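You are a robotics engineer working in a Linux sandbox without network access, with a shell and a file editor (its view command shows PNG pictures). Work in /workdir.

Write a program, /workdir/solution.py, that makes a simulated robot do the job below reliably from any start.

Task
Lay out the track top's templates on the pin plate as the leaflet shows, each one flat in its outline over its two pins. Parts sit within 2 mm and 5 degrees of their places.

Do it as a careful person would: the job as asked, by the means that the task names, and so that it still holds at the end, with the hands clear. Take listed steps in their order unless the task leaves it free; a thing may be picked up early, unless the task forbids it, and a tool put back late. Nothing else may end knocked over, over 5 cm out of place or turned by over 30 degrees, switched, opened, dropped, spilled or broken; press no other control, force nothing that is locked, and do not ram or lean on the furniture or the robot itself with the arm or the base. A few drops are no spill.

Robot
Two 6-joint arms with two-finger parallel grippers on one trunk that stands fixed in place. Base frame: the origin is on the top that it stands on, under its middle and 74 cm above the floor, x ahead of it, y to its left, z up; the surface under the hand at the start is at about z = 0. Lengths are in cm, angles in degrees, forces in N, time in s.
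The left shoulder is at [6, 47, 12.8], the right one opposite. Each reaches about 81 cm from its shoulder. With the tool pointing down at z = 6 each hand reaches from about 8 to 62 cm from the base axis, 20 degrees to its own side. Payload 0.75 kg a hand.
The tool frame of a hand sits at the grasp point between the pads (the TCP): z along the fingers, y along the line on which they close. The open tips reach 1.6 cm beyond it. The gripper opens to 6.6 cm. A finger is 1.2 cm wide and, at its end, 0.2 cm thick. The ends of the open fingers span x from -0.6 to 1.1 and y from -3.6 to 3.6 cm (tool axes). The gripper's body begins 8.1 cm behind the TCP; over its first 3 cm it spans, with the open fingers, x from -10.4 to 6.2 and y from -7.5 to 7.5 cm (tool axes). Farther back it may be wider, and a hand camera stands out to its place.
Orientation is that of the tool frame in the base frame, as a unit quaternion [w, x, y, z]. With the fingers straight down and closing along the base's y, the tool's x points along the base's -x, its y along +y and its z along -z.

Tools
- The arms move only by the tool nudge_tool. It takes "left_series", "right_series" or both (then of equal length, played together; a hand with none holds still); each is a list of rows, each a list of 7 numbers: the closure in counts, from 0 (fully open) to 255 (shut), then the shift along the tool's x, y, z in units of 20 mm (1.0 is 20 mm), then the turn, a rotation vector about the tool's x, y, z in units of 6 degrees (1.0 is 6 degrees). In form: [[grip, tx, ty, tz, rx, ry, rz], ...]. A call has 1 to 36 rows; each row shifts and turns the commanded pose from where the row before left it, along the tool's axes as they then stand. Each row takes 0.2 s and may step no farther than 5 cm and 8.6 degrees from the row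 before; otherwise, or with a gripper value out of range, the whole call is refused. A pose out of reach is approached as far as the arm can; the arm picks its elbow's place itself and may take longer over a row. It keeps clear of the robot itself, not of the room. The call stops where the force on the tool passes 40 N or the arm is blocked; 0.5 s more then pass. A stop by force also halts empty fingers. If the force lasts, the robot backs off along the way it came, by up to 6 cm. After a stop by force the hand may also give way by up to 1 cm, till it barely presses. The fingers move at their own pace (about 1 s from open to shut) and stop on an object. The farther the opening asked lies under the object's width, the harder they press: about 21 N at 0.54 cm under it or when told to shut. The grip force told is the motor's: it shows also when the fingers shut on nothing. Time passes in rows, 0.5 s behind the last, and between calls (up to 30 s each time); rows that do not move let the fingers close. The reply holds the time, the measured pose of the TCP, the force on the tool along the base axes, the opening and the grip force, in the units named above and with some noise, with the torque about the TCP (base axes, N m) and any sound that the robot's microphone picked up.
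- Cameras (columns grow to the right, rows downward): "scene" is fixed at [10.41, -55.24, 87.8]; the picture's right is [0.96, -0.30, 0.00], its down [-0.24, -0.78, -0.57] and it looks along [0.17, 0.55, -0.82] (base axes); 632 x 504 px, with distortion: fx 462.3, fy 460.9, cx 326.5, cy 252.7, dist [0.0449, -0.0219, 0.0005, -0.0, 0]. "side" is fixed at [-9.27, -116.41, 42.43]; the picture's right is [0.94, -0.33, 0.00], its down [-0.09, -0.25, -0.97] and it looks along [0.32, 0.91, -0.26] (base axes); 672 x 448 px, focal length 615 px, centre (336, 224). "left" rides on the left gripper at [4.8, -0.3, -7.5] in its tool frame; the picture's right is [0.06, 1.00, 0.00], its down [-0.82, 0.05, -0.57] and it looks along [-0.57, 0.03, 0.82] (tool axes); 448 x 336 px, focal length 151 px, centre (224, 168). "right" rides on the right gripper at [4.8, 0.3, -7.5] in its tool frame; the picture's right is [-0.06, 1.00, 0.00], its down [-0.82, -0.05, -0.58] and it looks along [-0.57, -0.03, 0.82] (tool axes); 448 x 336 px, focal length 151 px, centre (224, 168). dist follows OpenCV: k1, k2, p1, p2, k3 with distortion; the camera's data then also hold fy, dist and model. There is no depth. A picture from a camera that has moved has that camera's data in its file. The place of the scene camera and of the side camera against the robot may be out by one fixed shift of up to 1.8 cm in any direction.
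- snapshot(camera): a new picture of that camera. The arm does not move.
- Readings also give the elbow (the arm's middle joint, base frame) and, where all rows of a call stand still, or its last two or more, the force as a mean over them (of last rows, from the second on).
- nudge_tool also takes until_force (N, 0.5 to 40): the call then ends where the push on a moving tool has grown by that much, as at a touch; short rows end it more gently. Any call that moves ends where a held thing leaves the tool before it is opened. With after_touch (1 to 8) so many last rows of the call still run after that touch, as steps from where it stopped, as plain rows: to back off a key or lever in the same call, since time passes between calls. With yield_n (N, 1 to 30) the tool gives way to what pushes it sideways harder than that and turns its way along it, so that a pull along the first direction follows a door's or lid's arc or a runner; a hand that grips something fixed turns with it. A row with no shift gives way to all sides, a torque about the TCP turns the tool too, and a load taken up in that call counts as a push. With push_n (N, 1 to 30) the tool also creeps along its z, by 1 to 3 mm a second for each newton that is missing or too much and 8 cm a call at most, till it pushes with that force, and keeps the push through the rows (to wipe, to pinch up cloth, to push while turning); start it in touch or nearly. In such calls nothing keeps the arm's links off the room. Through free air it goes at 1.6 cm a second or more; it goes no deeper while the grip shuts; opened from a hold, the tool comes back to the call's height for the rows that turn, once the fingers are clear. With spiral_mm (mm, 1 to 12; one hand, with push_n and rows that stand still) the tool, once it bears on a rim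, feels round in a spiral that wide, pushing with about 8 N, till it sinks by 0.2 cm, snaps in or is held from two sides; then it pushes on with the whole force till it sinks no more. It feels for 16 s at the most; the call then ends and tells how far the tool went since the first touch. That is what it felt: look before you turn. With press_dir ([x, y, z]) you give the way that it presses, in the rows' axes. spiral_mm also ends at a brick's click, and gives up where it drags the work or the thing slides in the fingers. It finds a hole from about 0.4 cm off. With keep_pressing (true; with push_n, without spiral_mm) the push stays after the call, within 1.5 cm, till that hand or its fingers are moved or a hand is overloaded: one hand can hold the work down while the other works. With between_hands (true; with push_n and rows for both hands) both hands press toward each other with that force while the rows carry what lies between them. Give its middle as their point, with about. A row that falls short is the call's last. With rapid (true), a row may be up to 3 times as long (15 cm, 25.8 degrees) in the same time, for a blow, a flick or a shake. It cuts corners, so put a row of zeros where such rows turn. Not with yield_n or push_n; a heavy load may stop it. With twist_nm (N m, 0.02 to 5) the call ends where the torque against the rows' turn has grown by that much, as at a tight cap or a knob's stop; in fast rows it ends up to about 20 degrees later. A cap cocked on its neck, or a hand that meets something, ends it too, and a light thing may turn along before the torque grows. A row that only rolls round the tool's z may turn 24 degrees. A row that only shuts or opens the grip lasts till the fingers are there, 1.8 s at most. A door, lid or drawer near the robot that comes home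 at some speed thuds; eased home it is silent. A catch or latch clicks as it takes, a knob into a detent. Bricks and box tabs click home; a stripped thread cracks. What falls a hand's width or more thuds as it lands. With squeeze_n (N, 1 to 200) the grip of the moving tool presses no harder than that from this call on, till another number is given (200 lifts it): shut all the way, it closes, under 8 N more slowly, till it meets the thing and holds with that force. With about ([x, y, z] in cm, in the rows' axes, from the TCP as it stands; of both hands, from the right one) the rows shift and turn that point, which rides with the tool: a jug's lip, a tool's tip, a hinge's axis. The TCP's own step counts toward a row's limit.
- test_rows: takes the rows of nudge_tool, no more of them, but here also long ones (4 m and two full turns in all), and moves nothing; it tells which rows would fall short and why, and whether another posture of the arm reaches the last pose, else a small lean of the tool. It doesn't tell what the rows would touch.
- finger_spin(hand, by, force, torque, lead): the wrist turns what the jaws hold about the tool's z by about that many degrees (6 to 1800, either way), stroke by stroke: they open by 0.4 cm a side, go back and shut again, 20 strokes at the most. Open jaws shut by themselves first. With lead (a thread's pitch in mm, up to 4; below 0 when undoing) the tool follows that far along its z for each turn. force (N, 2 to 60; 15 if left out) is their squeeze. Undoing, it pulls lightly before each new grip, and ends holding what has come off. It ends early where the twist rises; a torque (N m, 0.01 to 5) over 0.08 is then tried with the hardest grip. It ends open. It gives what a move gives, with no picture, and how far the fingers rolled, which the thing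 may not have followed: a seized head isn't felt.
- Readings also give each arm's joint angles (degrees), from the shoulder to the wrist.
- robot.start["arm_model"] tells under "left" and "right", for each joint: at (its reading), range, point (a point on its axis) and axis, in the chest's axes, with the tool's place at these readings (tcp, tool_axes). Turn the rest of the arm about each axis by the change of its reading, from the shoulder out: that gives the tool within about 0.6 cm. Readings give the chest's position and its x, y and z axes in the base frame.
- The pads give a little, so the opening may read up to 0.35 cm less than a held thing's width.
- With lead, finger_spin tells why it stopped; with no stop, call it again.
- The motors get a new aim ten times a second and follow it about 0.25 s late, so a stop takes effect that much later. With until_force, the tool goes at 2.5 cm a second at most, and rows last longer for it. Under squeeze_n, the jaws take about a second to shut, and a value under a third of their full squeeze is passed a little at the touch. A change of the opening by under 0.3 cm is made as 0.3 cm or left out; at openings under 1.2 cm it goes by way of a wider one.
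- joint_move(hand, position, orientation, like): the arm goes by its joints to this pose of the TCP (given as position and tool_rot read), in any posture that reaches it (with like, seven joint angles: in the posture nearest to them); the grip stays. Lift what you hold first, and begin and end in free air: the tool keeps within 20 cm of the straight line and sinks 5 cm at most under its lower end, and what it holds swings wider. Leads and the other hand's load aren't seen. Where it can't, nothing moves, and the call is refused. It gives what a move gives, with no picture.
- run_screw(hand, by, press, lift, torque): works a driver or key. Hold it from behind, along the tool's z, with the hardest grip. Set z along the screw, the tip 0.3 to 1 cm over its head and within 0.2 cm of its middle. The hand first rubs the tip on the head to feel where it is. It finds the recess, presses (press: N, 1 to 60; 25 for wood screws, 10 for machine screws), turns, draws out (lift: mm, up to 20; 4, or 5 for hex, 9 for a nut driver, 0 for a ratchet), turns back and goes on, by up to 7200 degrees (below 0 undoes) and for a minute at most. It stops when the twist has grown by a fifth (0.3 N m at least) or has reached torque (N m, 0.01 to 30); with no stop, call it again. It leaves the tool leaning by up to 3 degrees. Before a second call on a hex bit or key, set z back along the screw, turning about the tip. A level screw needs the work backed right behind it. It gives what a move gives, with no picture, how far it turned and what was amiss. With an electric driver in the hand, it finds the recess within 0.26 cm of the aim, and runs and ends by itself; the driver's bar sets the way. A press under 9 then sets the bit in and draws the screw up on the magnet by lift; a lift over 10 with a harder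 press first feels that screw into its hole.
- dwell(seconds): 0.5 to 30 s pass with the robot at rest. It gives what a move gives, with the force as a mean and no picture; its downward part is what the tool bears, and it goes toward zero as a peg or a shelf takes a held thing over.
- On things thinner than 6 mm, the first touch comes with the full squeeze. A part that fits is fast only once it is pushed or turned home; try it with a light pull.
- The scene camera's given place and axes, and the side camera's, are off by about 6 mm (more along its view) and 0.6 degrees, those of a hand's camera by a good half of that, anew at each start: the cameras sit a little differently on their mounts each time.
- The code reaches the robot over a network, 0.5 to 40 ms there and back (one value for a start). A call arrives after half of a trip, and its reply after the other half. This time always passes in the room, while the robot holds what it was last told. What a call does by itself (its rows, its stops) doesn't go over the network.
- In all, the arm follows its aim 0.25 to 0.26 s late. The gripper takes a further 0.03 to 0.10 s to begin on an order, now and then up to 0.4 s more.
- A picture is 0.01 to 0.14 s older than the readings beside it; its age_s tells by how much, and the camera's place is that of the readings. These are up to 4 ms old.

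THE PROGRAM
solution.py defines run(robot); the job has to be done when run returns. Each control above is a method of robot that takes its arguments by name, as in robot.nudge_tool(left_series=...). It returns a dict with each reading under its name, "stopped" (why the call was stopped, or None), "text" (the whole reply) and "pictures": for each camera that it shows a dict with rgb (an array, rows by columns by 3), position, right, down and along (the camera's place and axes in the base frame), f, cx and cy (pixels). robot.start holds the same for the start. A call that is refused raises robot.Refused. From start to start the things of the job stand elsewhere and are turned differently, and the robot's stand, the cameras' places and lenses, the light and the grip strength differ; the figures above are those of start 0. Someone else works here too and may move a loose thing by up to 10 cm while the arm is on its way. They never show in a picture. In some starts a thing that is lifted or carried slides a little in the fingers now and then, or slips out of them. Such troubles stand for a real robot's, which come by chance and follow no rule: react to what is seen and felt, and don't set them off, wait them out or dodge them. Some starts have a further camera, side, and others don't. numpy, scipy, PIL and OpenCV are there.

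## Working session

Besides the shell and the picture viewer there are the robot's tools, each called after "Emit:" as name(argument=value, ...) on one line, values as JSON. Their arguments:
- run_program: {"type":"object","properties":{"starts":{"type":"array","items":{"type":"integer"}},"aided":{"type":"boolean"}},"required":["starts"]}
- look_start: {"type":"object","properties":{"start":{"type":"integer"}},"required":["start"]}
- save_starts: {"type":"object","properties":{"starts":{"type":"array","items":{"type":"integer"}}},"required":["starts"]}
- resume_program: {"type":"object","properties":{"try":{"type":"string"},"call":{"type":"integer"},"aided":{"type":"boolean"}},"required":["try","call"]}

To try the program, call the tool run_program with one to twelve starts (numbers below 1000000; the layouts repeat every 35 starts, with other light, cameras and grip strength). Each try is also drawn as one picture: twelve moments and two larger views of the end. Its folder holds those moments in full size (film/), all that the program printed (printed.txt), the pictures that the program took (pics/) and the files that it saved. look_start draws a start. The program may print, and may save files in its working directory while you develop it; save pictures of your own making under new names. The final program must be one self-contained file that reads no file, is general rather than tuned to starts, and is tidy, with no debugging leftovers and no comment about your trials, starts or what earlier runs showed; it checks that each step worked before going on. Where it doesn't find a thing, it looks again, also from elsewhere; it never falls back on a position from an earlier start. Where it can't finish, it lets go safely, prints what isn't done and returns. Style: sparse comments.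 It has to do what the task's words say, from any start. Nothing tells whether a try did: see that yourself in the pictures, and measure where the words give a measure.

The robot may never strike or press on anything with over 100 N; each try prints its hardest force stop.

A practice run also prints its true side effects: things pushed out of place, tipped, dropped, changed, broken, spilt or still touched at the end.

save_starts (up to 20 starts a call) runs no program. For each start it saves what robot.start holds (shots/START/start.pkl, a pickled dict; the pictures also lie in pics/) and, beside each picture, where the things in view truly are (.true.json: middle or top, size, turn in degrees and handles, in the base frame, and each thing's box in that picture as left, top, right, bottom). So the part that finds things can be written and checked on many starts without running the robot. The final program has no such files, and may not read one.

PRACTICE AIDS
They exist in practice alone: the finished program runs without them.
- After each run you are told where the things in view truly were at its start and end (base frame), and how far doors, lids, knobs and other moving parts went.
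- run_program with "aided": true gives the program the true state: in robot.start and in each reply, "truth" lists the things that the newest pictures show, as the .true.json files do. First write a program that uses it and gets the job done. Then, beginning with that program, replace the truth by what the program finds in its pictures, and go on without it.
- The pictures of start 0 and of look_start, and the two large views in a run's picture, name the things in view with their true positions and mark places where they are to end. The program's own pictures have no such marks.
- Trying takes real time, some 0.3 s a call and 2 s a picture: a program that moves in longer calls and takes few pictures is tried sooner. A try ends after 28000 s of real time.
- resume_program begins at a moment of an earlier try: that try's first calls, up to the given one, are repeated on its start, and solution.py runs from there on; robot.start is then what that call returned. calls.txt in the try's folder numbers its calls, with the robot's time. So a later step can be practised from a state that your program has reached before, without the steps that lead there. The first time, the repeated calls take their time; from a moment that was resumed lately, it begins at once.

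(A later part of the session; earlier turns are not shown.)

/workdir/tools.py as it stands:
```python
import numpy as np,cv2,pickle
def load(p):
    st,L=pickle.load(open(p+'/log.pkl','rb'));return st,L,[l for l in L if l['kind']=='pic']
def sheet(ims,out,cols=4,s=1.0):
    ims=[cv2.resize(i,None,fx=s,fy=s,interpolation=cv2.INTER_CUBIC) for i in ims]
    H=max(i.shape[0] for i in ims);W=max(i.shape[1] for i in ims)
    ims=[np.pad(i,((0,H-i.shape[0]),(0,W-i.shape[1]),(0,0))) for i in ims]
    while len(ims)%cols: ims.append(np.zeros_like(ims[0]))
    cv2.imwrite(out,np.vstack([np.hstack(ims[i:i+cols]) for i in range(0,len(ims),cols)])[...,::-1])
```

```bash
cd /workdir && cmp solution.py final_027.py && echo same && wc -l solution.py && grep -n "#" solution.py | cut -c1-140; cat see.py | head -30; grep -n snapshot runs/029_start4219/calls.txt | tail -42 | awk '{printf "%s ", $1}' | sed 's/[0-9]*://g'
```

```text
same
1278 solution.py
43:# A template's frame: origin on its underside, x through both holes and along the handle.
55:# In the order of the leaflet's steps.
69:# The leaflet leans back behind the board; its drawings are given as colour, y from its middle and height.
74:# Lowest hue, highest hue and least saturation, after white balance.
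79:# ---------------------------------------------------------------- geometry
163:# ---------------------------------------------------------------- vision
477:# ---------------------------------------------------------------- kinematics
572:# ---------------------------------------------------------------- motion
576:FIRST_LOOK = 30.0  # the search for the plate begins this far ahead of the robot
581:# The robot keeps these points of the hand about this far from the middle of the arm's base.
810:# ---------------------------------------------------------------- the job
892:    # ------------------------------------------------------------ seeing
1026:    # ------------------------------------------------------------ planning
1076:    # ------------------------------------------------------------ handling
import sys,glob,cv2,numpy as np
from tools import sheet
def picmap(run):
    f=[x for x in sorted(glob.glob(run+'/pics/*.png'),key=lambda x:int(x.split('/')[-1].split('_')[0])) if not x.split('/')[-1].startswith('000_')]
    calls=[int(l.split()[0]) for l in open(run+'/calls.txt') if 'snapshot' in l]
    return dict(zip(calls,f))
if __name__=='__main__':
    run=glob.glob('runs/'+sys.argv[1]+'*')[0];m=picmap(run);s=float(sys.argv[2])
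    ims=[]
    for c in sys.argv[3:]:
        c=min(m,key=lambda k:abs(k-int(c)))
        im=cv2.imread(m[c])[...,::-1].copy();cv2.putText(im,str(c),(4,16),0,.5,(255,0,255));ims.append(im)
    sheet(ims,'v/a.png',min(len(ims),max(1,int(1800/448/s))),s)
285 287 289 291 297 299 302 304 311 313 315 317 323 325 327 338 340 347 349 351 353 355 357 364 366 368 375 377 379 381 387 388 389 390 391 392 393 394 395 396 397 398 
```

```bash
cd /workdir && python3 see.py 029_start4219 0.9 323 325 327 338 340 347 349 357 && sed -n 326,341p runs/029_start4219/calls.txt | tr '\n' ';'
```

```text
326 391.1 s nudge_tool;327 391.2 s snapshot;328 392.1 s nudge_tool;329 393.1 s nudge_tool;330 394.0 s nudge_tool;331 394.9 s nudge_tool;332 395.8 s nudge_tool;333 396.7 s nudge_tool;334 398.5 s nudge_tool;335 399.6 s nudge_tool;336 400.8 s nudge_tool;337 408.3 s nudge_tool;338 408.3 s snapshot;339 409.5 s nudge_tool;340 409.5 s snapshot;341 410.5 s nudge_tool;
```

View /workdir/v/a.png

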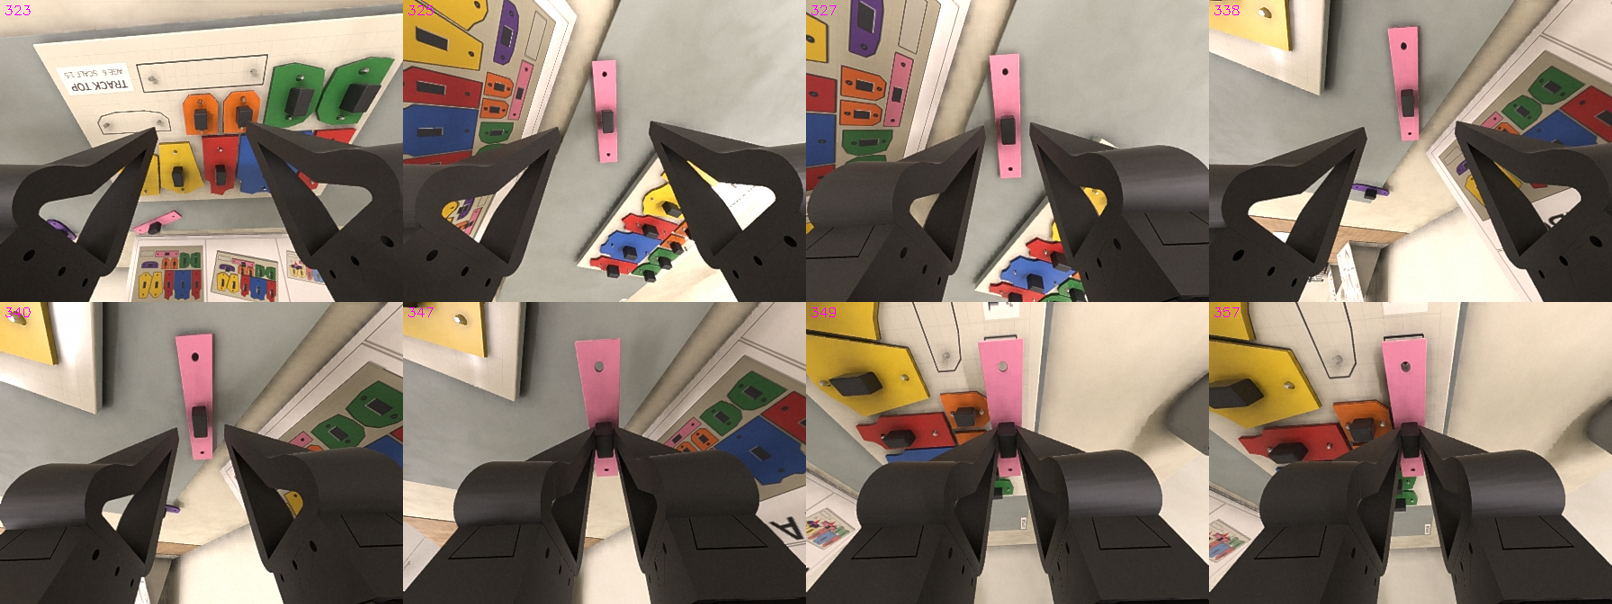

